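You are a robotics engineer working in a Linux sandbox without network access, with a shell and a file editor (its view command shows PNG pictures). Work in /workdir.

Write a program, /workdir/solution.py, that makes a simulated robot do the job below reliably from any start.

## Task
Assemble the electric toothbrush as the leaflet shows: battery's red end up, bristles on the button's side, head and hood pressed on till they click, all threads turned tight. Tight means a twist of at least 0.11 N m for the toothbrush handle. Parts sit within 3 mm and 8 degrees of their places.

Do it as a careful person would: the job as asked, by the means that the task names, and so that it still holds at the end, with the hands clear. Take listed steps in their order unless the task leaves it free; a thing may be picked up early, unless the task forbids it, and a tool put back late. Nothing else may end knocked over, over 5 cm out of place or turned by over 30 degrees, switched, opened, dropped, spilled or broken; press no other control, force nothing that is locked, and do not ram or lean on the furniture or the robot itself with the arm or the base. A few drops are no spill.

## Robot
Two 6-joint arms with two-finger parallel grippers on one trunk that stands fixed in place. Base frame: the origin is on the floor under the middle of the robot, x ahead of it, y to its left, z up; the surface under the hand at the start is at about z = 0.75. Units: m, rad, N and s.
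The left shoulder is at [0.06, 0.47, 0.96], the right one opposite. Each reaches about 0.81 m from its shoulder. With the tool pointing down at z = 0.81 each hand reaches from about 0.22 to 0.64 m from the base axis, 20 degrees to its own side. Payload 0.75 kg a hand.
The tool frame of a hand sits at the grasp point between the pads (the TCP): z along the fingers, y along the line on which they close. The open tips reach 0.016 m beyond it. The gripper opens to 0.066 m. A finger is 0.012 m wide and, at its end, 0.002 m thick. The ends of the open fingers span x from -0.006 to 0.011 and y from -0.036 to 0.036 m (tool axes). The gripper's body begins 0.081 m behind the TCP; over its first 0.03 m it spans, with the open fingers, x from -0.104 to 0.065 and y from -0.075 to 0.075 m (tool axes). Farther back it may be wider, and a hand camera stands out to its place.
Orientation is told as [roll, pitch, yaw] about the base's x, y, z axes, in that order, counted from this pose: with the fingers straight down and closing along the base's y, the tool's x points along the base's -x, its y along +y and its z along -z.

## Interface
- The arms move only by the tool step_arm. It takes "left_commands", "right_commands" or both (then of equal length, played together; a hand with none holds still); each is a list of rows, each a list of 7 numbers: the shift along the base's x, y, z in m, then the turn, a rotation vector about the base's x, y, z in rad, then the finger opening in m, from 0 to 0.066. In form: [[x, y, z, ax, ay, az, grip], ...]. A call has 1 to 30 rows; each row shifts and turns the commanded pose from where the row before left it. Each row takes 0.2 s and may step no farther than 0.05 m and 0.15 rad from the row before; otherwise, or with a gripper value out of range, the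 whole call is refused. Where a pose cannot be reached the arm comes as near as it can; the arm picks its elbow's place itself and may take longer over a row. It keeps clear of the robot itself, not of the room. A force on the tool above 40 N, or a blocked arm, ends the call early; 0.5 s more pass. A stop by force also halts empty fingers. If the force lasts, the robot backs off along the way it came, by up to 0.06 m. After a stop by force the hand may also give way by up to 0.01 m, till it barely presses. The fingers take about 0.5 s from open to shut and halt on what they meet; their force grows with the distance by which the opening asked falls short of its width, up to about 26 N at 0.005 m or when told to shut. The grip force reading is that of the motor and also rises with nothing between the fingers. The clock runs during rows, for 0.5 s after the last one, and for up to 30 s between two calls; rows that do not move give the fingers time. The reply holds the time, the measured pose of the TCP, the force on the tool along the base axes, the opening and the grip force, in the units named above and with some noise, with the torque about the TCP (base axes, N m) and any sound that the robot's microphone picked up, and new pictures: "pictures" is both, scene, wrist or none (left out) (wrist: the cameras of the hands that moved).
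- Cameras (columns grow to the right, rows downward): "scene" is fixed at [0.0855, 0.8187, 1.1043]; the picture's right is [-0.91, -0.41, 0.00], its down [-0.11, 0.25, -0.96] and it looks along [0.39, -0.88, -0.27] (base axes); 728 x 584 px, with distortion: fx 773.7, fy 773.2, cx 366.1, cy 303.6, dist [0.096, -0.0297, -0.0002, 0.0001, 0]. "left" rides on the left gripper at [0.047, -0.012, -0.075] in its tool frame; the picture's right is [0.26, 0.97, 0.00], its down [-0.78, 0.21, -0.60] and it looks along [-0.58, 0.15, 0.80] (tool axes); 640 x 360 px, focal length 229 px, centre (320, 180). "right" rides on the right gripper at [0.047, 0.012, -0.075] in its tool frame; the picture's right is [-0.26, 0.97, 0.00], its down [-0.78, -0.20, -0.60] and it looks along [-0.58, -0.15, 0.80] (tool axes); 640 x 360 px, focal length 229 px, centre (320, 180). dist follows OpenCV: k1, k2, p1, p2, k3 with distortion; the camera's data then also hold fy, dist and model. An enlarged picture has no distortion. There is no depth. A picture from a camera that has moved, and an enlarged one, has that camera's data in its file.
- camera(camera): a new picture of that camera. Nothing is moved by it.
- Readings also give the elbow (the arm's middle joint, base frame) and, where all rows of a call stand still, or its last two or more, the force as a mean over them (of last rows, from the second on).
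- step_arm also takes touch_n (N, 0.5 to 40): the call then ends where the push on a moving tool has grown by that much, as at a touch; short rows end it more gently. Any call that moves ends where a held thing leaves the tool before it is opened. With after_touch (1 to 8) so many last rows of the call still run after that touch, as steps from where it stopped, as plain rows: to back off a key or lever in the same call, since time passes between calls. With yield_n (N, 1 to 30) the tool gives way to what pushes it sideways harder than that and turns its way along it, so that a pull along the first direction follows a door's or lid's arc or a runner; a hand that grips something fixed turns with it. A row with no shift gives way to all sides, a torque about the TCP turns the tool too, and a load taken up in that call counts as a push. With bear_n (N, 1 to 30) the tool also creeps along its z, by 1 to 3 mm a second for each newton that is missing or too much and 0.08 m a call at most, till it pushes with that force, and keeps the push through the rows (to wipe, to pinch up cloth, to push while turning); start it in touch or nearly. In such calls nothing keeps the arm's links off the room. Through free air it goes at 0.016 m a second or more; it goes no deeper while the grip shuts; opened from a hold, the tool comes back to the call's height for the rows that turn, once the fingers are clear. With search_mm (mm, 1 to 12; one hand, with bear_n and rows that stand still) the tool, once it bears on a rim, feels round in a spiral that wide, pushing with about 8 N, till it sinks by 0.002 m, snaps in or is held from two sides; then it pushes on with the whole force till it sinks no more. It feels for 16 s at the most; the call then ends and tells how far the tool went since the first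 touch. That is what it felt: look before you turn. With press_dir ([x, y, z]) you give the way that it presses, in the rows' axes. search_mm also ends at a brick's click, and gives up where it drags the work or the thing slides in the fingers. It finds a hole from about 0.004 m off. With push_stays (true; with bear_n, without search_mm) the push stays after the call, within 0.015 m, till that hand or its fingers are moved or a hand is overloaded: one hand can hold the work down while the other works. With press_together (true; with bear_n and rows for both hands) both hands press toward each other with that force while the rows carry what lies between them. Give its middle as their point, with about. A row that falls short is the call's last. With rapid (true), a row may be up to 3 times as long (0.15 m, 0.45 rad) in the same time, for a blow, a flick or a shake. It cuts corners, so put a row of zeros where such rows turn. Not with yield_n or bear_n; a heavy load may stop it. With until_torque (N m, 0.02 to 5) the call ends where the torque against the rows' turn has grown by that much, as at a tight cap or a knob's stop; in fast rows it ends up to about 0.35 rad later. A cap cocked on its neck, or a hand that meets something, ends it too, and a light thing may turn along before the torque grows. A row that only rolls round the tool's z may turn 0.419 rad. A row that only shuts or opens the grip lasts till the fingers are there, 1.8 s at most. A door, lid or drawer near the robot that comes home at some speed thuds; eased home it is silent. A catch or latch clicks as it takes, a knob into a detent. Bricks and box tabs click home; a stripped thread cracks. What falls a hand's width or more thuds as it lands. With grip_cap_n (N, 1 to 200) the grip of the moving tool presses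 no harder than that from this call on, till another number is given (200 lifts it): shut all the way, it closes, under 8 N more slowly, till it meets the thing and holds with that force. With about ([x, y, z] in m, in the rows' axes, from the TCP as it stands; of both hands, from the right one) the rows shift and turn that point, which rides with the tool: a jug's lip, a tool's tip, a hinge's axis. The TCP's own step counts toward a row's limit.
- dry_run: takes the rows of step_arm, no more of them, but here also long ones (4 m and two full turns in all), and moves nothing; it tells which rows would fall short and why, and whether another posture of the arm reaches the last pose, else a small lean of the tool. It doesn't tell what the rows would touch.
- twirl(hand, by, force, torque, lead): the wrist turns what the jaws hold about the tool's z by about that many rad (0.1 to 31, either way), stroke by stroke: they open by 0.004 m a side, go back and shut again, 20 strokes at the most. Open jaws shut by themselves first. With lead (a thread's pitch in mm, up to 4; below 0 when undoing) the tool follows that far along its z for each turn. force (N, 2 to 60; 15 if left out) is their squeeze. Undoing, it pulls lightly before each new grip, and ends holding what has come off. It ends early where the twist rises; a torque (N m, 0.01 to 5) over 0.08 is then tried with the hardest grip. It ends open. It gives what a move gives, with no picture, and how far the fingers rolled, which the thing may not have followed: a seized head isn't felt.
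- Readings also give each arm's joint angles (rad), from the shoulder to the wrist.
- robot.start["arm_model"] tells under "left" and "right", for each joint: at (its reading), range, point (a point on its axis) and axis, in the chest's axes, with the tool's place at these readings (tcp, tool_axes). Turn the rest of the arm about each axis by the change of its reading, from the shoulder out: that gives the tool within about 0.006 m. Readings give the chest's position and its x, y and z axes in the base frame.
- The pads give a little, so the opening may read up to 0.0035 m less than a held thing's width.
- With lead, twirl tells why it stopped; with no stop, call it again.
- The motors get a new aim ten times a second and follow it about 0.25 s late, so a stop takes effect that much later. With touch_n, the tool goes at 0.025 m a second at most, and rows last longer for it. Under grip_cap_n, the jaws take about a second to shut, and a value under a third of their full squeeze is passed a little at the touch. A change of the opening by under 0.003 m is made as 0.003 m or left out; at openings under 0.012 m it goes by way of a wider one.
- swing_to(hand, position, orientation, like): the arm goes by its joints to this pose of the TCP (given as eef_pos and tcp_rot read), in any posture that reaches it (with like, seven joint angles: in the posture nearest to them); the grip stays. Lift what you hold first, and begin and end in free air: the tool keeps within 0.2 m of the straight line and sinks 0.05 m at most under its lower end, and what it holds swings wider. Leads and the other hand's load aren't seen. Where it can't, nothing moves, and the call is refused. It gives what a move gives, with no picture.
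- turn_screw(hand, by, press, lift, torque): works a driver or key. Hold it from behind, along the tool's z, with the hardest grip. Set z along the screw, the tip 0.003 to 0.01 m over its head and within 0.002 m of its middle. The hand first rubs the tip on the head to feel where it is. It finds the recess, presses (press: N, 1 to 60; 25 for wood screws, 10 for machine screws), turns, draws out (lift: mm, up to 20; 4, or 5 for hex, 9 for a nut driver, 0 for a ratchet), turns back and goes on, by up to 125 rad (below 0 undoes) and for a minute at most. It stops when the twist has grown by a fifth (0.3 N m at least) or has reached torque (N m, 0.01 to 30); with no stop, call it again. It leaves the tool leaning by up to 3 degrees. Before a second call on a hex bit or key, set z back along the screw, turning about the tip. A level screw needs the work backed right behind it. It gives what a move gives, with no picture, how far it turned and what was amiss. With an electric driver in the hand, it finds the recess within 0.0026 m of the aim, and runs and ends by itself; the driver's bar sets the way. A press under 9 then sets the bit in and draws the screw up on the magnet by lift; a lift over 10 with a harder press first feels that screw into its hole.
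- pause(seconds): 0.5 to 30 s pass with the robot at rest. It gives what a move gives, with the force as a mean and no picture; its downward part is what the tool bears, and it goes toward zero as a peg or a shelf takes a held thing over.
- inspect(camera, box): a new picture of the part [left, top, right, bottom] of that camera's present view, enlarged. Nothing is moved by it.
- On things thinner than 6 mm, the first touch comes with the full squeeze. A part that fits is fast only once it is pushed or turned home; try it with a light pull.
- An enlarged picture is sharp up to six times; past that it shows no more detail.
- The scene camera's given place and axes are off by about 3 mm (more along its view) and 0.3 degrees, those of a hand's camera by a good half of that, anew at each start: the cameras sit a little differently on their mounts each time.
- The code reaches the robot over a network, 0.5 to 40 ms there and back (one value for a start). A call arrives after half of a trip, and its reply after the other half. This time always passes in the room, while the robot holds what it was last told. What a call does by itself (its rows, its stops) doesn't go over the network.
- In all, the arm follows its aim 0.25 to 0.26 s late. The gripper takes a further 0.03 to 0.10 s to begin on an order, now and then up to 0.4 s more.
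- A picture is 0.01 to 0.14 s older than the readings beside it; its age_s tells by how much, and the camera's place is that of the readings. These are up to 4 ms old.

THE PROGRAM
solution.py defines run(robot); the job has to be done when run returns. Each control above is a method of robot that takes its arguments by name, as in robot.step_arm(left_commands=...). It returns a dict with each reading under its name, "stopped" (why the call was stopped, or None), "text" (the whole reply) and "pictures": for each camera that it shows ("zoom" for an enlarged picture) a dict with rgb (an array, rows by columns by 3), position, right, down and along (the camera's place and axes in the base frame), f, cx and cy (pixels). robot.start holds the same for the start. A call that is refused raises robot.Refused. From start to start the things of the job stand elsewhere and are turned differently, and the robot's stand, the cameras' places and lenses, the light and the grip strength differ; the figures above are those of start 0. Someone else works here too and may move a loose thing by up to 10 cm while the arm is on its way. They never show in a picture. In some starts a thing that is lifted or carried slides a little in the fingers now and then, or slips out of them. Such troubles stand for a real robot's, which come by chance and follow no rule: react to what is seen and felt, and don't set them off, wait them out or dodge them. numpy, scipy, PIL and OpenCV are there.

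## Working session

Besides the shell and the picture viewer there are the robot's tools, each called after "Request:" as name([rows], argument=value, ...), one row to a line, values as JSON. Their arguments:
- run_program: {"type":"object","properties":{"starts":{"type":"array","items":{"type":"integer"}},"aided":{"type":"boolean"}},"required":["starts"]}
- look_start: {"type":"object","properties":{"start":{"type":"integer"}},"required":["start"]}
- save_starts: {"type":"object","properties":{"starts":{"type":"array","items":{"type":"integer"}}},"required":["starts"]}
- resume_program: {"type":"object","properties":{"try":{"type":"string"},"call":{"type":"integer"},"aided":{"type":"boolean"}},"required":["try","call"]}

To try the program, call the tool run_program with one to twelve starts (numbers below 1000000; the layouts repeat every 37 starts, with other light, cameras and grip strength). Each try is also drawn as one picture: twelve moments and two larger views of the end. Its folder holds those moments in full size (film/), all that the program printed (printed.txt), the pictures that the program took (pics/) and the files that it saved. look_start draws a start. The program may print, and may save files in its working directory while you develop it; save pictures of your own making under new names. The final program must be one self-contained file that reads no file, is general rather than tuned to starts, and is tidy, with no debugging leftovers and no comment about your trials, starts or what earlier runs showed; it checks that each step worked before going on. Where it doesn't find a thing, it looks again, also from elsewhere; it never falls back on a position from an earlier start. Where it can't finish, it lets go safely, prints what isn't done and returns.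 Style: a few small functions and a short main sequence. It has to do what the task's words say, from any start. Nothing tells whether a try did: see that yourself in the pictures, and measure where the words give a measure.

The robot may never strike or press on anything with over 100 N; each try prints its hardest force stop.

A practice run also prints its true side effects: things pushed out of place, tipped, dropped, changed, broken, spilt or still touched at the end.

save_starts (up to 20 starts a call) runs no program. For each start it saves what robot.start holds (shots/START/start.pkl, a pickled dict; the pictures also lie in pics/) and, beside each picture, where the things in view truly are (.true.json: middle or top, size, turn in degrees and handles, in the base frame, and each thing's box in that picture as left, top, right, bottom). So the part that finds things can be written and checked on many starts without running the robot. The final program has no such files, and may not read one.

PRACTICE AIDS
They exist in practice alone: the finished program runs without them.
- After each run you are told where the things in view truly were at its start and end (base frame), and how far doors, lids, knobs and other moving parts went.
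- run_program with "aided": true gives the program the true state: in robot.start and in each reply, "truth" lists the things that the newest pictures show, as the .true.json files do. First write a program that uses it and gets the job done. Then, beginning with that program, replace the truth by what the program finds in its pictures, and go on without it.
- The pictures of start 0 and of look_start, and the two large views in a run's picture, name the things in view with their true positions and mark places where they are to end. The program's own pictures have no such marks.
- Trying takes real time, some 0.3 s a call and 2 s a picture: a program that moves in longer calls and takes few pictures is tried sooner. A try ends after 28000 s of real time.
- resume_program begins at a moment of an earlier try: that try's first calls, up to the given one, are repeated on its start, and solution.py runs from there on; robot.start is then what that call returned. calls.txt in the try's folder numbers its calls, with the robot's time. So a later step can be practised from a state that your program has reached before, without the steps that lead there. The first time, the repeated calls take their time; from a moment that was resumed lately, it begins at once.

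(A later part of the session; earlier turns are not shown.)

```bash
cd /workdir && cat src/a_geom.py src/b_shapes.py src/c_vision.py
```

```text
import contextlib
import functools
import itertools
from collections import namedtuple

import cv2
import numpy as np
from scipy.spatial.transform import Rotation

MM = 1e-3
DEG = np.pi / 180
X, Y, Z = np.eye(3)
DESK = 0.75
RNG = np.random.default_rng(0)


class Mishap(Exception):
    """Something went otherwise than planned."""


class Defeat(Exception):
    """Something went wrong that trying again does not put right."""


# ---------------------------------------------------------------- geometry

def norm(v):
    return np.linalg.norm(v, axis=-1)


def unit(v):
    v = np.asarray(v, float)
    return v / (norm(v)[..., None] + 1e-12)


def turn(rotvec):
    return Rotation.from_rotvec(rotvec).as_matrix()


def rotvec(R):
    return Rotation.from_matrix(R).as_rotvec()


def across(v, axis):
    return v - (v * axis).sum(-1, keepdims=True) * axis


def wrap(a):
    return (a + np.pi) % (2 * np.pi) - np.pi


def heading(a):
    return np.stack([np.cos(a), np.sin(a), 0 * a], -1)


def bearing(v):
    return np.arctan2(v[..., 1], v[..., 0])


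def angle(a, b):
    return np.arccos(np.clip((unit(a) * unit(b)).sum(-1), -1, 1))


def arc(a, b):
    """The shortest rotation that takes direction a to direction b."""
    return turn(unit(np.cross(a, b)) * angle(a, b))


def pose(p=(0, 0, 0), R=np.eye(3)):
    p, R = np.asarray(p, float), np.asarray(R, float)
    T = np.zeros(np.broadcast_shapes(p.shape[:-1], R.shape[:-2]) + (4, 4))
    T[..., :3, :3], T[..., :3, 3], T[..., 3, 3] = R, p, 1
    return T


def moved(T, shift):
    return pose(shift) @ T


def lift(height):
    return pose(Z * height * MM)


def spin(axis, angles):
    angles = np.asarray(angles, float)
    return turn(angles.reshape(-1, 1) * axis).reshape(angles.shape + (3, 3))


def spun(T, angles):
    """T turned round its own z."""
    return T @ pose(R=spin(Z, angles))


def along(p, axis):
    """Poses at p whose z is the given axis."""
    z = unit(axis)
    x = unit(np.cross(np.where(np.abs(z[..., 2:]) > 0.9, Y, Z), z))
    return pose(p, np.stack([x, np.cross(z, x), z], -1))


def inv(T):
    return np.linalg.inv(T)


def place(T, points):
    return np.asarray(points) @ np.swapaxes(T[..., :3, :3], -1, -2) + (
        T[..., :3, 3] if np.ndim(points) == 1 else T[..., None, :3, 3])


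def spot(T, height=0.0):
    """The point of a pose's z axis at that height."""
    return T[..., :3, 3] + height * T[..., :3, 2]


def nudge(T, step, about):
    """T shifted by step[:3] and turned by step[3:] about a point."""
    R = turn(step[..., 3:])
    return pose(about + step[..., :3] - R @ about, R) @ T


def offset(A, B, about):
    """The step for which nudge(B, step, about) is A."""
    D = A @ inv(B)
    return np.r_[place(D, about) - about, rotvec(D[:3, :3])]


# ----------------------------------------------- shapes (given in millimetres)
# Each gives its outline as seen from an eye, tells what it hides, and lists its
# solids: pose, half sizes, and the radius by which they are rounded about z.

class Lathe:
    """A turned solid round z, with its profile and visible rims as (height, radius)."""

    def __init__(self, profile, rims, gap):
        self.profile, self.rims, self.gap = np.array(profile) * MM, np.array(rims) * MM, gap * MM
        self.walls = [(*a, *b) for a, b in zip(self.profile, self.profile[1:]) if b[0] - a[0] > 2.5 * MM]
        self.solids = [(pose(Z * (z0 + z1) / 2), Z * (z1 - z0 + MM) / 2, max(r0, r1))
                       for z0, r0, z1, r1 in self.walls]
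        self.height, self.radius = self.profile.max(0)

    def outline(self, eye, coarse):
        rho, phi = norm(eye[:, :2]), bearing(eye)
        parts = []
        for z0, r0, z1, r1 in self.walls:
            k = (r0 + (r1 - r0) / (z1 - z0) * (eye[:, 2] - z0)) / (rho + 1e-9)
            t = midpoints((z1 - z0) / (self.gap * coarse) + 1)[:, None]
            for side in (1, -1):
                out = heading(phi + side * np.arccos(np.clip(k, -1, 1)))[:, None]
                run = out * (r1 - r0) + Z * (z1 - z0)
                parts.append((out * r0 + Z * z0 + t * run, unit(run) + 0 * t,
                              np.repeat(np.abs(k)[:, None] < 1, len(t), 1)))
        for z, r in self.rims:
            out = heading(phi[:, None] + 2 * np.pi * midpoints(max(8, 2 * np.pi * r / (self.gap * coarse))))
            parts.append((out * r + Z * z, np.cross(Z, out), np.ones(out.shape[:2], bool)))
        return joined(parts)

    def wall(self, z):
        return np.interp(z, *self.profile.T, left=0, right=0)

    def hides(self, points, eye):
        d = eye[:, None] - points
        hidden = norm(points[..., :2]) < 0.97 * np.minimum(*(self.wall(points[..., 2] + dz * MM) for dz in (-0.3, 0.3)))
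        for z, r in self.profile:
            t = (z - points[..., 2]) / (d[..., 2] + 1e-12)
            miss = np.hypot(points[..., 0] + t * d[..., 0], points[..., 1] + t * d[..., 1])
            hidden |= (t > 1e-5) & (t < 1) & (miss < r - 0.1 * MM)
        t = -(points[..., :2] * d[..., :2]).sum(-1) / ((d[..., :2] ** 2).sum(-1) + 1e-12)
        nearest = points + np.clip(t, 0, 1)[..., None] * d
        return hidden | (t > 1e-4) & (norm(nearest[..., :2]) < 0.97 * self.wall(nearest[..., 2]))


class Lines:
    """Straight edges (from, to, the side from which they are seen) on an optional box."""

    def __init__(self, edges, gap, box=None):
        self.points, self.tangents, self.sides = np.moveaxis(np.array(
            [((a + t * (b - a)) * MM, unit(b - a), side) for a, b, side in np.array(edges, float)
             for t in midpoints(norm(b - a) / gap + 1)]), 1, 0)
        self.solids = [(pose(np.array(box[0]) * MM, spin(X, box[2])), np.array(box[1]) * MM, 0)] if box else []

    def outline(self, eye, coarse):
        points = self.points[::coarse] + 0 * eye[:, None]
        return points, 0 * points + self.tangents[::coarse], ((eye[:, None] - points) * self.sides[::coarse]).sum(-1) >= 0

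    def hides(self, points, eye):
        return np.zeros(points.shape[:2], bool)


class Group:
    """Several shapes, each with its pose, and screens that only hide them."""

    def __init__(self, members, height=0, radius=0, screens=()):
        self.members, self.height, self.radius, self.screens = members, height * MM, radius * MM, screens
        self.solids = [(T @ P, half, r) for shape, T in members for P, half, r in shape.solids]

    def outline(self, eye, coarse):
        parts = []
        for shape, T in self.members:
            points, tangents, seen = shape.outline(place(inv(T), eye), coarse)
            parts.append((place(T, points), tangents @ T[:3, :3].T, seen))
        return joined(parts)

    def hides(self, points, eye):
        return np.any([shape.hides(place(inv(T), points), place(inv(T), eye))
                       for shape, T in (*self.members, *self.screens)], 0)


def midpoints(count):
    return (np.arange(int(count)) + 0.5) / int(count)


def joined(parts):
    return [np.concatenate(a, 1) for a in zip(*parts)]


def board(a, b, pegs):
    corners = [(a, b), (-a, b), (-a, -b), (a, -b)]
    edges = []
    for p, q in zip(corners, corners[1:] + corners[:1]):
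        out = unit([p[0] + q[0], p[1] + q[1], 0])
        edges += [((*p, 7), (*q, 7), -out), ((*p, 0.5), (*q, 0.5), out)]
    plank = Lines(edges, 2.5, ((0, 0, 4), (a, b, 4), 0))
    return Group([(plank, pose())] + [(Lathe(profile, profile + rims, 2.5), pose(X * x * MM))
                                      for x, profile, rims in pegs], 8, a)


def leaflet():
    def on_face(x, up, behind=0):
        return np.array([x, -94.3, 2.7]) + spin(X, -30 * DEG) @ (0, behind, up)

    rows = [((-w, up), (w, up)) for w, up in ((210, 0), (200, 7), (200, 139), (200, 270.5), (210, 301.5))]
    columns = [((x, 7), (x, 270.5)) for x in (-200.5, -100.5, 0, 100.5, 200.5)]
    sides = [((x, 0), (x, 301.5)) for x in (-210, 210)]
    edges = [(on_face(*a), on_face(*b), (0, -0.87, 0.5)) for a, b in rows + columns + sides]
    return Group([(Lines(edges, 8, (on_face(0, 150, 50), (211, 50, 153), -30 * DEG)), pose())], 265, 210)


def brush_head():
    """The bristles point along -y."""
    stem = Lathe([(0, 6.65), (9.5, 6.35), (30.5, 3.3), (42.8, 2.6)], [(0, 6.65)], 0.6)
    edges = [((0, -2.5, z), (0, -8.45, z), (0, 0, 0)) for z in (47.35, 62.65)]
    plate = np.array([(2.9, 0, 43.8), (4.8, 0, 48.6), (4.8, 0, 60.5), (4.2, 0, 62.7), (2.6, 0, 64.1), (0, 0, 64.5)])
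    for side in (1, -1):
        for a, b in zip(plate * (side, 1, 1), plate[1:] * (side, 1, 1)):
            edges += [(a + Y * y, b + Y * y, unit(np.cross(Y * side, b - a)) + Y * np.sign(y)) for y in (-1, 2.4)]
    for x, count in ((-2.9, 5), (0, 7), (2.9, 5)):
        for z in 55 + 2.2 * (np.arange(count) - count // 2):
            tuft = 1.15 * heading(np.arange(9) * np.pi / 4)[:, [0, 2, 1]] + (x, -8.45, z)
            edges += [(a, b, (0.1 * x, -1, 0)) for a, b in zip(tuft, tuft[1:]) if abs(a[2] - b[2]) > 0.5]
    return Group([(stem, pose()), (Lines(edges, 0.6, ((0, -3, 54), (4.8, 5.5, 10.5), 0)), pose())], 64.5, 6.65)


SHAPES = {
    "leaflet": leaflet(),
    "battery board": board(70, 40, [(35, [(8, 7.2), (31, 7.2), (34, 4.2)], []),
                                    (-35, [(8, 10.1), (19.5, 10.1)], [(19.5, 7.6)])]),
    "head board": board(95, 40, [(60, [(8, 9.6), (20, 9.6), (24, 5.6)], []), (-60, [(8, 7), (16, 7)], [])]),
    "foot": Lathe([(0.7, 17.45), (24, 13.85), (24, 10.45), (35.1, 10.45), (36, 9.6)],
                  [(0.7, 17.45), (24, 13.85), (24, 10.45), (36, 9.6), (36, 8.3)], 1.2),
    "battery": Lathe([(0.5, 7.1), (48, 7.1), (48.5, 6.5), (48.5, 2.75), (50, 2.75)],
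                     [(0.5, 7.1), (37, 7.1), (48, 7.1), (50, 2.75)], 1),
    "handle": Lathe([(0, 13.85), (25, 13.9), (50, 13.55), (75, 12.05), (75, 9.85), (82, 9.85), (83, 8.9),
                     (83, 5), (89, 5), (90, 4), (90, 1.55), (107.5, 1.55)],
                    [(0, 13.85), (75, 12.05), (75, 9.85), (82, 9.85), (83, 5), (89, 5)], 1.4),
    "ring": Lathe([(0, 8.25), (7.8, 8.25)], [(0, 8.25), (7.8, 8.25), (7.8, 6.1)], 0.7),
    "head": brush_head(),
    "hood": Lathe([(0, 12), (82.4, 12), (84, 10.5)], [(0, 12), (82.4, 12), (84, 10.5)], 1.4),
}
OPEN_FINGERS = Lines([((a[0], side * a[1], a[2]), (b[0], side * b[1], b[2]), (0, 0, 0))
                      for side in (1, -1) for a, b in (((8.84, 32.44, 14.58), (-0.6, 32.44, 14.5)),
                                                       ((-0.6, 32.44, 14.5), (-14.85, 36.32, -25.5)),
                                                       ((8.84, 34.86, 14.58), (12.61, 42.28, -3.42)))], 0.7)

# ------------------------------------------------------------------- vision

class Guess:
    """A pose that is known to within a spread: three shifts (mm), three turns (degrees) about a point."""

    def __init__(self, T, about, spread, shape=None, axes=np.eye(3)):
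        self.shape = shape
        self.expect(T, about, spread, axes)

    def expect(self, T, about, spread, axes=np.eye(3)):
        self.T = self.expected = T
        self.about = np.array(about)
        self.root = np.kron(np.eye(2), axes) * spread * np.repeat([MM, DEG], 3)

    def draw(self, count):
        return nudge(self.T, RNG.normal(size=(count, 6)) @ self.root.T * np.linspace(0, 1.6, count)[:, None] ** 0.3,
                     self.about)


class View(Guess):
    """One picture with its camera, and the edges that it shows."""

    def __init__(self, picture, white=None):
        self.rgb, self.f = picture["rgb"], picture["f"]
        self.centre = np.array([picture["cx"], picture["cy"]]) - 0.5
        if "dist" in picture:
            K = np.array([[self.f, 0, self.centre[0]], [0, self.f, self.centre[1]], [0, 0, 1]])
            self.rgb = cv2.undistort(self.rgb, K, np.array(picture["dist"], float))
        u, _, v = np.linalg.svd(np.array([picture[k] for k in ("right", "down", "along")]).T)
        super().__init__(pose(picture["position"], u @ v), picture["position"], (3, 3, 3, 0.3, 0.3, 0.3))
        self.size = np.array(self.rgb.shape[1::-1])
        self.free = np.ones(self.rgb.shape[:2], np.uint8)
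        self.white = white or max(float(np.percentile(self.rgb, 90)), 30)
        light = np.sqrt(self.rgb.astype(np.float32) / self.white + 0.03)
        r, g, b = np.moveaxis(light, 2, 0)
        self.tone = cv2.GaussianBlur(np.dstack([(r + g + b) / 3, 1.3 * (r - g), g - b]), (0, 0), 0.8)
        slope = np.abs(np.diff(cv2.blur(self.tone, (1, 5)), axis=1))
        self.grain = max(float(np.median(norm(slope))) * 2.5, 0.002)
        self.maps = {}

    def depth(self, points):
        return (points - self.T[:3, 3]) @ self.T[:3, 2]

    def project(self, points):
        q = (points - self.T[:3, 3]) @ self.T[:3, :3]
        return self.f * q[..., :2] / np.maximum(q[..., 2:], 1e-3) + self.centre

    def ray(self, uv):
        q = (np.asarray(uv, float) - self.centre) / self.f
        return np.concatenate([q, np.ones(q.shape[:-1] + (1,))], -1) @ self.T[:3, :3].T

    def pixels(self, uv):
        """Column, row and whether the picture shows that place."""
        u, v = np.moveaxis(np.clip(np.rint(uv), 0, self.size - 1).astype(int), -1, 0)
        return u, v, (np.minimum(u, v) > 3) & (u < self.size[0] - 4) & (v < self.size[1] - 4) & (self.free[v, u] > 0)

    def cover(self, points):
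        """Disregard what the hull of these points covers."""
        if self.depth(points).min() > 3 * MM:
            hull = cv2.convexHull(self.project(points).astype(np.int32))
            cv2.fillConvexPoly(self.free, hull, 0)
            cv2.polylines(self.free, [hull], True, 0, 7)

    def edge_maps(self, slack):
        """For 12 directions, how clear an edge lies within slack pixels."""
        if slack not in self.maps:
            tone = cv2.GaussianBlur(self.tone, (0, 0), 0.8)
            gx, gy = cv2.Sobel(tone, -1, 1, 0, scale=1 / 8), cv2.Sobel(tone, -1, 0, 1, scale=1 / 8)
            xx, xy, yy = (gx * gx).sum(2), (gx * gy).sum(2), (gy * gy).sum(2)
            maps = []
            for c, s, _ in heading(np.arange(12) * np.pi / 12).astype(np.float32):
                square = np.maximum(xx * c * c + 2 * xy * c * s + yy * s * s, 0)
                crosswise, lengthwise = np.sqrt(square), np.sqrt(np.maximum(xx + yy - square, 0))
                m = np.maximum(crosswise - 1.5 * lengthwise - 0.3 * self.grain, 0) / (crosswise + self.grain)
                m = cv2.dilate(cv2.blur(m * self.free, (3, 3)), np.ones((slack + 1 | 1,) * 2, np.uint8))
                maps.append(cv2.GaussianBlur(m, (0, 0), slack / 2.5))
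            self.maps[slack] = np.array(maps, np.float16)
        return self.maps[slack]

    def nearest_edges(self, uv, normal, reach):
        """Distance along each normal to the likeliest edge, and how clear that is."""
        s = np.arange(-np.ceil(reach) - 1, np.ceil(reach) + 1.1, 0.5)
        profile = 0
        for side in (-3, -1.5, 0, 1.5, 3):
            at = uv[:, None] + normal[:, None] * s[:, None] + (side * normal[:, ::-1] * (1, -1))[:, None]
            profile = profile + cv2.remap(self.tone, at.astype(np.float32), None, cv2.INTER_CUBIC,
                                          borderMode=cv2.BORDER_REPLICATE) / 5
        slope, s = norm(profile[:, 2:] - profile[:, :-2]), s[2:-2]
        before, here, after = slope[:, :-2], slope[:, 1:-1], slope[:, 2:]
        clear = np.maximum(here - 0.6 * self.grain, 0) / (here + self.grain)
        clear *= (here >= before) & (here > after)
        k = np.arange(len(uv)), (clear * np.exp(-1.5 * (s / reach) ** 2)).argmax(1)
        fine = 0.25 * (before[k] - after[k]) / np.minimum(before[k] - 2 * here[k] + after[k], -1e-9)
        return s[k[1]] + np.clip(fine, -0.5, 0.5), clear[k]


def trace(view, shape, poses, coarse=1, alike=False):
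    """The outline at each pose: points, pixels, their normals, and which of them the view shows."""
    eye = place(inv(poses[:1] if alike else poses), view.T[:3, 3])
    points, tangents, seen = shape.outline(eye, coarse)
    if len(eye) == 1:
        seen = seen & ~shape.hides(points, eye)
    points, tangents = place(poses, points), tangents @ np.swapaxes(poses[:, :3, :3], 1, 2)
    uv = view.project(points)
    normal = unit(view.project(points + 1e-4 * tangents) - uv)[..., ::-1] * (1, -1)
    return points, uv, normal, seen & view.pixels(uv)[2]


def rate(views, shape, poses, slack, alike=False):
    """A rough edge score for many poses at once."""
    scores = []
    for batch in np.array_split(poses, len(poses) // 1000 + 1):
        total = count = 0
        for view in views:
            _, uv, normal, seen = trace(view, shape, batch, 4, alike)
            u, v, _ = view.pixels(uv)
            direction = np.rint(bearing(normal) * 12 / np.pi).astype(int) % 12
            total = total + (view.edge_maps(slack)[direction, v, u] * seen).sum(1, float)
            count = count + seen.sum(1)
        scores.append(total / (count + 8))
    return np.concatenate(scores)


def edge_terms(view, body, others, reach):
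    """Normal equations for a step that lays the body's outline on the edges, and its support."""
    points, uv, normal, seen = (a[0] for a in trace(view, body.shape, body.T[None]))
    for other in others:
        seen &= ~other.shape.hides(place(inv(other.T), points[None]), place(inv(other.T), view.T[None, :3, 3]))[0]
    if seen.sum() < 5:
        return np.zeros((6, 6)), np.zeros(6), (0, 0)
    points, uv, normal = points[seen], uv[seen], normal[seen]
    miss, clear = view.nearest_edges(uv, normal, reach)
    weight = clear * np.clip(1 - (miss / reach) ** 2, 0, 1) ** 2
    push = np.c_[normal * view.f, -((uv - view.centre) * normal).sum(1)] @ view.T[:3, :3].T
    push /= view.depth(points)[:, None]
    J = np.c_[push, np.cross(points - body.about, push)]
    A = J.T * weight / reach ** 2
    return A @ J, A @ miss, (weight.sum(), seen.sum())


def adjust(views, bodies, reaches=(4, 3, 2.5, 2, 2), cameras=True, seen_at=None):
    """Fit the bodies, and the cameras with them, to the edges. Gives each body's support from 0 to 1.
    With seen_at, the first round takes the edges at which each view alone shows each body, where it does."""
    guesses = list(bodies) + list(views) * cameras
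    for reach in reaches:
        H, g = np.zeros((len(guesses), 6, len(guesses), 6)), np.zeros((len(guesses), 6))
        tally = np.zeros((len(bodies), len(views), 2))
        for i, guess in enumerate(guesses):
            H[i, :, i] = inv(guess.root @ guess.root.T)
            g[i] = H[i, :, i] @ offset(guess.expected, guess.T, guess.about)
        for i, body in enumerate(bodies):
            others = [b for b in bodies if b is not body and norm((b.about - body.about)[:2]) < 0.15]
            for k, view in enumerate(views):
                there = body if seen_at is None else seen_at.get((body, view))
                if there is None:
                    continue
                A, b, tally[i, k] = edge_terms(view, there, others, reach)
                b = b + A @ offset(there.T, body.T, body.about)
                lever = np.eye(6)
                lever[:3, 3:] = np.cross(np.eye(3), body.about - view.about).T
                links = [(i, np.eye(6)), (len(bodies) + k, -lever)][:1 + cameras]
                for m, P in links:
                    g[m] += P.T @ b
                    for n, Q in links:
                        H[m, :, n] += P.T @ A @ Q
        steps = np.linalg.solve(H.reshape(g.size, g.size), g.ravel()).reshape(-1, 6)
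        for i, guess in enumerate(guesses):
            guess.T, guess.certainty = nudge(guess.T, steps[i], guess.about), H[i, :, i]
        seen_at = None
    for view, (weight, count) in zip(views, tally.sum(0)):
        view.support = weight / (count + 25)
    return tally[..., 0].sum(1) / (tally[..., 1].sum(1) + 25)


def hunt(views, body, count=1500, tries=4, slack=6):
    """Fit one body from the best of many poses within its spread. Gives its support."""
    poses = body.draw(count)
    results = []
    for body.T in poses[np.argsort(-rate(views, body.shape, poses, slack, alike=True))[:tries]]:
        support, = adjust(views, [body], (1.5 * slack, slack, 4, 3, 2.5, 2, 2), cameras=False)
        results.append((support, body.T))
    support, body.T = max(results, key=lambda result: result[0])
    return support


def register(view, shape, T, count=1500):
    """Move the camera so that it sees the shape at T. Gives the support."""
    body = Guess(T, view.about, 1, shape)
    body.root = view.root
    support = hunt([view], body, count)
    view.T = T @ inv(body.T) @ view.T
    return support


def hunt_alone(view, body, others):
    """Finds of a body in one view as if the camera's pose were sure, from farther afield if need be; the best first."""
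    shape = Group([(body.shape, pose())], screens=[(other.shape, inv(body.T) @ other.T) for other in others])
    carried = np.eye(6)
    carried[:3, 3:] = np.cross(np.eye(3), body.about - view.about).T
    both = np.hstack([body.root, carried @ view.root])
    needed, finds = 0.25, []
    for widening in (1, 2.5):
        alone = Guess(body.T, body.about, 1, shape)
        alone.root = widening * np.linalg.cholesky(both @ both.T)
        support = hunt([view], alone, int(2000 * widening), 4, 7) if needed < 0.55 else 0
        if support > needed:
            needed, finds, alone.shape = support + 0.1, [alone] + finds, body.shape
    return finds


def match(views, bodies):
    """Hunt for each body in each view, then fit them all together from the finds that suit each other best.
    Gives the supports."""
    start = {guess: guess.T for guess in bodies + views}
    options = {(body, view): hunt_alone(view, body, set(bodies) - {body}) + [None] for body in bodies for view in views}

    def fit(finds):
        for guess, T in start.items():
            guess.T = T
        return adjust(views, bodies, (2.5, 6, 4, 3, 2.5, 2, 2), seen_at=finds)

    chosen = {pair: finds[0] for pair, finds in options.items()}
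    best = fit(chosen).sum()
    for pair, finds in options.items():
        for trial in ({**chosen, pair: find} for find in finds[1:]):
            score = fit(trial).sum()
            if score > best + 0.02:
                chosen, best = trial, score
    return fit(chosen)
```

```bash
cd /workdir && cat src/d_kin.py src/e_arm.py
```

```text
# --------------------------------------------------------------- kinematics

TOOL_DOWN = np.diag([-1.0, 1.0, -1.0])
WRIST_TO_TOOL = np.array([[0.0, 0, 1], [0, 1, 0], [-1, 0, 0]])
UPPER_ARM, FOREARM, HAND = np.hypot(0.0595, 0.3), 0.3, 0.1997
ELBOW_BEND = np.arctan2(0.0595, 0.3)
LOW = np.array([-3.05, -1.81, 0.035, -3.05, -1.83, -3.05])
HIGH = np.array([3.05, 1.22, 3.1, 3.05, 2.19, 3.05])


class Chain:
    """The joints of one arm; the left arm mirrors the right."""

    def __init__(self, shoulder, mirror):
        self.shoulder, self.mirror = np.array(shoulder), mirror

    def frames(self, q):
        """The joints' axes and points, and the tool's pose."""
        q = np.asarray(q, float)
        waist = spin(Z, self.mirror * q[..., 0])
        lean = q[..., 1] + ELBOW_BEND
        elbow = self.shoulder + UPPER_ARM * (waist @ spin(Y, lean))[..., 2]
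        forearm = waist @ spin(Y, q[..., 1] + q[..., 2] - np.pi / 2)
        wrist = elbow + FOREARM * forearm[..., 0]
        rolled = forearm @ spin(X, self.mirror * q[..., 3])
        hand = rolled @ spin(Y, q[..., 4]) @ spin(X, self.mirror * q[..., 5])
        axes = [self.mirror * waist[..., 2], waist[..., 1], waist[..., 1],
                self.mirror * forearm[..., 0], rolled[..., 1], self.mirror * hand[..., 0]]
        points = [self.shoulder + 0 * elbow, self.shoulder + 0 * elbow, elbow, wrist, wrist, wrist]
        return np.stack(axes, -2), np.stack(points, -2), pose(wrist + HAND * hand[..., 0], hand @ WRIST_TO_TOOL)

    def tool(self, q):
        return self.frames(q)[2]

    def jacobian(self, q):
        axes, points, T = self.frames(q)
        return np.swapaxes(np.concatenate([np.cross(axes, T[..., None, :3, 3] - points), axes], -1), -1, -2)

    def solve(self, T, bend, stretch=False):
        """Joint angles for tool poses, with the wrist bent to that sign; NaN where out of reach, unless stretched."""
        d = spot(T, -HAND) - self.shoulder
        waist, far = bearing(d), np.clip(norm(d), 0.1, UPPER_ARM + FOREARM - MM)
        rise = np.arccos((UPPER_ARM ** 2 + far ** 2 - FOREARM ** 2) / (2 * UPPER_ARM * far))
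        inner = np.arccos((UPPER_ARM ** 2 + FOREARM ** 2 - far ** 2) / (2 * UPPER_ARM * FOREARM))
        shoulder, elbow = angle(d, Z) - rise - ELBOW_BEND, np.pi - inner + ELBOW_BEND
        forearm = spin(Z, waist) @ spin(Y, shoulder + elbow - np.pi / 2)
        M = np.swapaxes(forearm, -1, -2) @ T[..., :3, :3] @ WRIST_TO_TOOL.T
        pitch = bend * np.arccos(np.clip(M[..., 0, 0], -1, 1))
        roll = np.arctan2(bend * M[..., 1, 0], -bend * M[..., 2, 0])
        twist = np.arctan2(bend * M[..., 0, 1], bend * M[..., 0, 2])
        q = np.stack([self.mirror * waist, shoulder, elbow, self.mirror * roll, pitch, self.mirror * twist], -1)
        return np.where((stretch | (far == norm(d)))[..., None], q, np.nan)


# --------------------------------------------------------------------- arms

WIDE = 66 * MM
ROLL = np.eye(6)[5]
PLAY = np.array([2, 13, 8, 4, 5, 3]) * 1e-3
SAG = np.array([3, 40, 25, 12, 12, 3]) * 1e-3
STIFFNESS = np.array([150, 220, 220, 60, 130, 20])
BIAS_SPREAD = np.r_[[0.003] * 3, [0.006] * 3, [0.025] * 6, [0.03, 0.03, 0.05, 0.1, 0.1, 0.01], [0.0007] * 3, [0.004] * 3]

# Balls (x, y, z, radius) in the tool's frame; a finger's y counts from its pad.
FINGER_BALLS = np.array([(0.5, 1, 14, 1.7), (7.5, 1, 14, 1.7), (-1, 2.5, 8, 2.8), (8, 2.5, 8, 2.8), (-3, 5, 0, 4.5),
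                         (9, 5, 0, 4.5), (-4, 8, -10, 7), (9, 8, -10, 7), (-6, 12, -22, 10), (11, 12, -22, 10),
                         (-8, 16, -36, 14), (14, 16, -36, 14), (-10, 17, -58, 16), (11, 17, -58, 16)]) * MM
HAND_BALLS = np.array([(x, y, -91, 24) for x in (-13, 13) for y in (-60, -30, 0, 30, 60)]
                      + [(50, -8, -76, 23), (50, 8, -76, 23), (42, 0, -105, 28), (-55, 0, -110, 35), (-87, 0, -110, 38),
                         (0, 0, -125, 42), (0, 0, -165, 48), (0, 0, -205, 52)]) * MM
FINGERTIPS = np.array([(10, 50, 16), (10, -50, 16), (-15, 0, -20)]) * MM
FINGER_HULLS = [np.array(hull) * MM for hull in (
    [(-1, 0, 15), (9, 0, 15), (9, 3, 15), (16, 1, -22), (16.5, 18, -22), (-14, 3, -22), (-14, 18, -22)],
    [(x, y, z) for y in (4, 24) for x, z in ((15, -22), (21, -27), (25, -33), (25.5, -39), (23, -46),
                                             (-14, -22), (-22, -40), (-22, -68), (22, -68))])]


class Refusal(Mishap):
    """The robot did not take an order."""


class Halt(Mishap):
    """A move was stopped on its way."""


class Arm(Chain):
    """An arm whose soft joints, and whose readings' errors, are allowed for."""

    def __init__(self, robot, side, mirror):
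        super().__init__([0.06, -0.47 * mirror, 0.96], mirror)
        self.robot, self.side, self.grip = robot, side, WIDE
        self.note(robot.start)
        self.aim, self.sag, self.drift = self.reading, np.array([0, -16, -7, 0, 0, 0]) * 1e-3, np.zeros(6)
        self.lens = View(robot.start["pictures"][side])
        self.mount = self.told_mount = self.lens.T = inv(self.reading) @ self.lens.T
        for hull in self.finger_hulls(pose()):
            self.lens.cover(hull)
        self.bias, self.doubt, self.sightings, self.tweak = 0 * BIAS_SPREAD, np.diag(BIAS_SPREAD ** 2), [], pose()
        self.load = self.hold = self.white = None
        self.clicked = self.knows_fingers = False

    def note(self, reply):
        position, angles, joints, self.gap = (reply[f"{self.side}_{key}"]
                                              for key in ("eef_pos", "tcp_rot", "joint angles", "finger_gap"))
        self.reply, self.q = reply, np.delete(joints, 2)
        self.reading = pose(position, Rotation.from_euler("xyz", angles).as_matrix() @ TOOL_DOWN)

    # What the readings mean

    def model(self, q, bias=None):
        """Where the tool truly is at these joint readings."""
        bias = self.bias if bias is None else bias
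        axes, points, T = self.frames(q)
        lever = np.cross(axes, spot(T, -0.1)[..., None, :] - points)[..., 2]
        T = self.tool(q + bias[6:12] + bias[12:18] * lever)
        return nudge(T, bias[:6], self.shoulder) @ pose(bias[18:21], turn(bias[21:]))

    def error(self, q):
        return inv(self.tool(q)) @ self.model(q) @ self.tweak

    @property
    def T(self):
        return self.reading @ self.error(self.q)

    def reach(self, T, bend=None):
        """The joint readings at which the tool truly is at T; NaN where out of reach."""
        bend = np.sign(self.q[4]) if bend is None else bend
        q = self.solve(T, bend, stretch=True)
        for _ in range(3):
            told = T @ inv(self.error(q))
            q = self.solve(told, bend, stretch=True)
        return self.solve(told, bend)

    def sensitivity(self, q):
        """How the camera's pose follows from each term of the bias."""
        C = self.model(q) @ self.mount
        return np.stack([offset(self.model(q, self.bias + d) @ self.mount, C, C[:3, 3]) * 1e5
                         for d in np.eye(len(self.bias)) * 1e-5], 1)

    def calibrate(self):
        """Fit the bias to all views whose true pose was found."""
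        scatter = np.diag(np.repeat([0.6 * MM, 0.12 * DEG], 3) ** 2)
        self.tweak = pose()
        for _ in range(3):
            H, g = np.diag(BIAS_SPREAD ** -2.0), -self.bias / BIAS_SPREAD ** 2
            for view in self.sightings:
                C = view.reading @ self.error(view.q) @ self.mount
                J = self.sensitivity(view.q)
                weighted = J.T @ inv(inv(view.certainty) + scatter)
                H, g = H + weighted @ J, g + weighted @ offset(view.T, C, C[:3, 3])
            self.doubt = inv(H)
            self.bias = self.bias + self.doubt @ g

    def place_camera(self, view):
        """Give a view of this hand's camera its likely true pose."""
        view.q, view.reading = self.q, view.T @ inv(self.told_mount)
        view.T = view.expected = view.reading @ self.error(self.q) @ self.mount
        view.about = view.T[:3, 3]
        J = self.sensitivity(self.q)
        view.root = np.linalg.cholesky(J @ self.doubt @ J.T + np.diag(np.repeat([MM, 0.25 * DEG], 3) ** 2))

    def trust(self, view):
        """Take the pose found for this view as true, for moves near it."""
        self.tweak = self.tweak @ inv(view.reading @ self.error(view.q)) @ view.T @ inv(self.mount)

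    def find_fingers(self, view):
        """Find from the open fingers how the camera sits on the hand."""
        view.free[:], view.maps = 1, {}
        view.expect(self.mount, self.mount[:3, 3], (1.7, 1.7, 1.7, 0.15, 0.15, 0.15))
        if register(view, OPEN_FINGERS, pose()) > 0.5:
            self.mount = self.lens.T = view.T
            self.knows_fingers = True

    def balls(self, q, gap):
        """Centres and radii of balls that enclose the arm."""
        finger = FINGER_BALLS + (0, gap / 2, 0, 0)
        local = np.vstack([finger, finger * (1, -1, 1, 1), HAND_BALLS])
        joints = self.frames(q)[1]
        forearm = joints[..., 2:3, :] + np.linspace(0, 0.85, 5)[:, None] * (joints[..., 3:4, :] - joints[..., 2:3, :])
        centres = np.concatenate([place(self.model(q) @ self.tweak, local[:, :3]), forearm], -2)
        return centres, np.r_[local[:, 3], [0.06] * 5]

    def finger_hulls(self, T):
        return [place(T, (hull + Y * self.gap / 2) * (1, side, 1)) for hull in FINGER_HULLS for side in (1, -1)]

    # Moving

    def act(self, control, aim, **arguments):
        try:
            self.note(getattr(self.robot, control)(**arguments))
        except self.robot.Refused as refusal:
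            raise Refusal(f"the {self.side} arm refused a move: {refusal}")
        self.aim = aim
        self.clicked |= any(sound in str(self.reply.get("heard")) for sound in ("snap", "click"))
        if self.reply["stopped"] or any("out of reach" in key for key in self.reply):
            self.aim = self.reading
            raise Halt(f"the {self.side} arm stopped: {self.reply['stopped'] or 'out of reach'}")

    def aimed(self):
        """The joint angles that the motors aim for."""
        return self.q + wrap(self.solve(self.aim, np.sign(self.q[4]), stretch=True) - self.q)

    def lead(self, q, before):
        """The aim that brings the joints to q: past it by their sag, and by their play in the way they go."""
        self.drift = np.where(np.abs(q - before) > 1e-3, np.sign(q - before), self.drift)
        return q + self.sag + PLAY * self.drift

    def learn_sag(self, aim, before):
        went = np.abs(self.q - before) > 3 * PLAY
        self.sag = np.where(went, np.clip(aim - self.q - PLAY * self.drift, -SAG, SAG), self.sag)

    def swing(self, q):
        """Go to a posture with all joints together, in short legs that end with the wrist bent."""
        before, aim = self.q, self.lead(q, self.q)
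        way = np.linspace(before, aim, 100, endpoint=False)
        way = way[np.abs(way[:, 4]) > 0.25]
        count = int(np.abs((aim - before) / (0.7, 0.7, 0.9, 1.2, 1.2, 3)).max()) + 1
        for leg in [*way[np.arange(1, count) * len(way) // count], aim]:
            T = self.tool(leg)
            try:
                self.act("swing_to", T, hand=self.side, position=T[:3, 3].tolist(), like=np.insert(leg, 2, 0).tolist(),
                         orientation=Rotation.from_matrix(T[:3, :3] @ TOOL_DOWN).as_euler("xyz").tolist())
            except Refusal:
                LOG('refused', self.side, q=self.q, to=leg)
                self.steer(leg)
        self.learn_sag(aim, before)

    def steer(self, *aims):
        """Lead the joints' aim evenly through these postures."""
        way = [self.aimed()]
        for aim in aims:
            way += list(np.linspace(way[-1], aim, int(np.abs(aim - way[-1]) @ (18, 18, 12, 8, 8, 7.5)) + 2)[1:])
        self.follow(self.tool(way[1:]))

    def follow(self, aims):
        for first in range(0, len(aims), 30):
            way = [self.aim, *aims[first:first + 30]]
            rows = [[*offset(b, a, a[:3, 3]).round(9).tolist(), self.grip] for a, b in zip(way, way[1:])]
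            self.act("step_arm", way[-1], **{self.side + "_commands": rows})

    def glide(self, *goals, pace=8 * MM):
        """Go in straight lines through these true poses."""
        T, q, aims = self.T, self.q, []
        for goal in goals:
            step = offset(goal, T, T[:3, 3])
            count = int(max(norm(step[:3]) / pace, norm(step[3:]) / 0.08)) + 1
            for following in self.reach(nudge(T, np.linspace(0, step, count + 1)[1:], T[:3, 3])):
                if not np.abs(following - q).max() < 0.5:
                    raise Mishap(f"the {self.side} arm cannot go straight there")
                aims.append(self.lead(following, q))
                q = following
            T = goal
        self.follow(self.tool(aims))

    def shift(self, *steps, pace=8 * MM):
        """Shift the aim without turning it, which the arm follows the most finely."""
        T, aims = self.T, [self.aim]
        told = self.tool(self.reach(moved(T, np.vstack([0 * Z, np.eye(3) * MM]))))[:, :3, 3]
        for step in np.array(steps) @ (told[1:] - told[0]) / MM:
            if not np.isfinite(step).all():
                raise Mishap(f"the {self.side} arm is stretched out")
            count = int(norm(step) / pace) + 1
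            aims += list(moved(aims[-1], np.linspace(0, step, count + 1)[1:]))
        self.follow(aims[1:])

    def miss(self, T, point):
        return place(T, point) - place(self.T, point)

    def advance(self, T, point, way, stride, give=6 * MM, within=np.inf):
        """Go step by step along the way till a point of the tool is at its place in T. Go slowly while it is not
        within that distance of its line, and ease off if it is held up."""
        lag, miss = 0, self.miss(T, point)
        for _ in range(60):
            left = miss @ way
            if left < 0.7 * MM:
                return
            step = min(left, stride if norm(across(miss, way)) < within else stride / 6)
            self.shift(way * step + 0.7 * across(miss, way))
            miss = self.miss(T, point)
            lag = max(lag + step - 1.15 * (left - miss @ way), 0)
            if lag > give or lag > give / 3 and self.reply[self.side + "_force"] @ way < -20:
                return self.shift(-way * lag)

    def approach(self, T, point, way, within):
        """Bring a point of the tool to its place in T, arriving along the way, so that friction acts alike."""
        for _ in range(3):
            self.glide(moved(T, -way * 32 * MM), moved(T, -way * 20 * MM))
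            self.advance(moved(T, -way * 8 * MM), point, way, 3 * MM, 12 * MM)
            self.advance(T, point, way, 2.5 * MM, 5 * MM, 0.7 * within)
            if norm(across(self.miss(T, point), way)) < within:
                break

    def bear(self, posture, force, point):
        """The aim that adds to a posture's aim a push straight down at a point of the tool."""
        T = self.tool(self.q)
        wrench = np.r_[-Z, np.cross(T[:3, :3] @ point, -Z)]
        return posture + np.multiply.outer(force, wrench @ self.jacobian(self.q) / STIFFNESS)

    def relaxed(self):
        """The aim at which the arm stays where it is and presses on nothing."""
        return self.q + self.sag

    def push(self, force):
        """Push straight down till the force reads that much. Gives the aim."""
        aim = self.relaxed()
        self.steer(aim)
        for _ in range(8):
            lack = force - self.reply[self.side + "_force"][2]
            if lack > 1.5:
                aim = self.bear(aim, min(0.7 * lack, 10), 0 * Z)
                self.steer(aim)
        return aim

    def twist(self, by, steps):
        """Roll the wrist round the tool's z in so many steps. Gives the mean twist that it takes."""
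        twists = []
        for _ in range(steps):
            self.follow([spun(self.aim, by / steps)])
            twists.append(-np.sign(by) * (self.reply[self.side + "_moment"] @ self.reading[:3, 2]))
        return np.mean(twists)

    def fingers(self, opening):
        self.grip = float(np.clip(opening, 0, WIDE))
        self.follow([self.aim])
```

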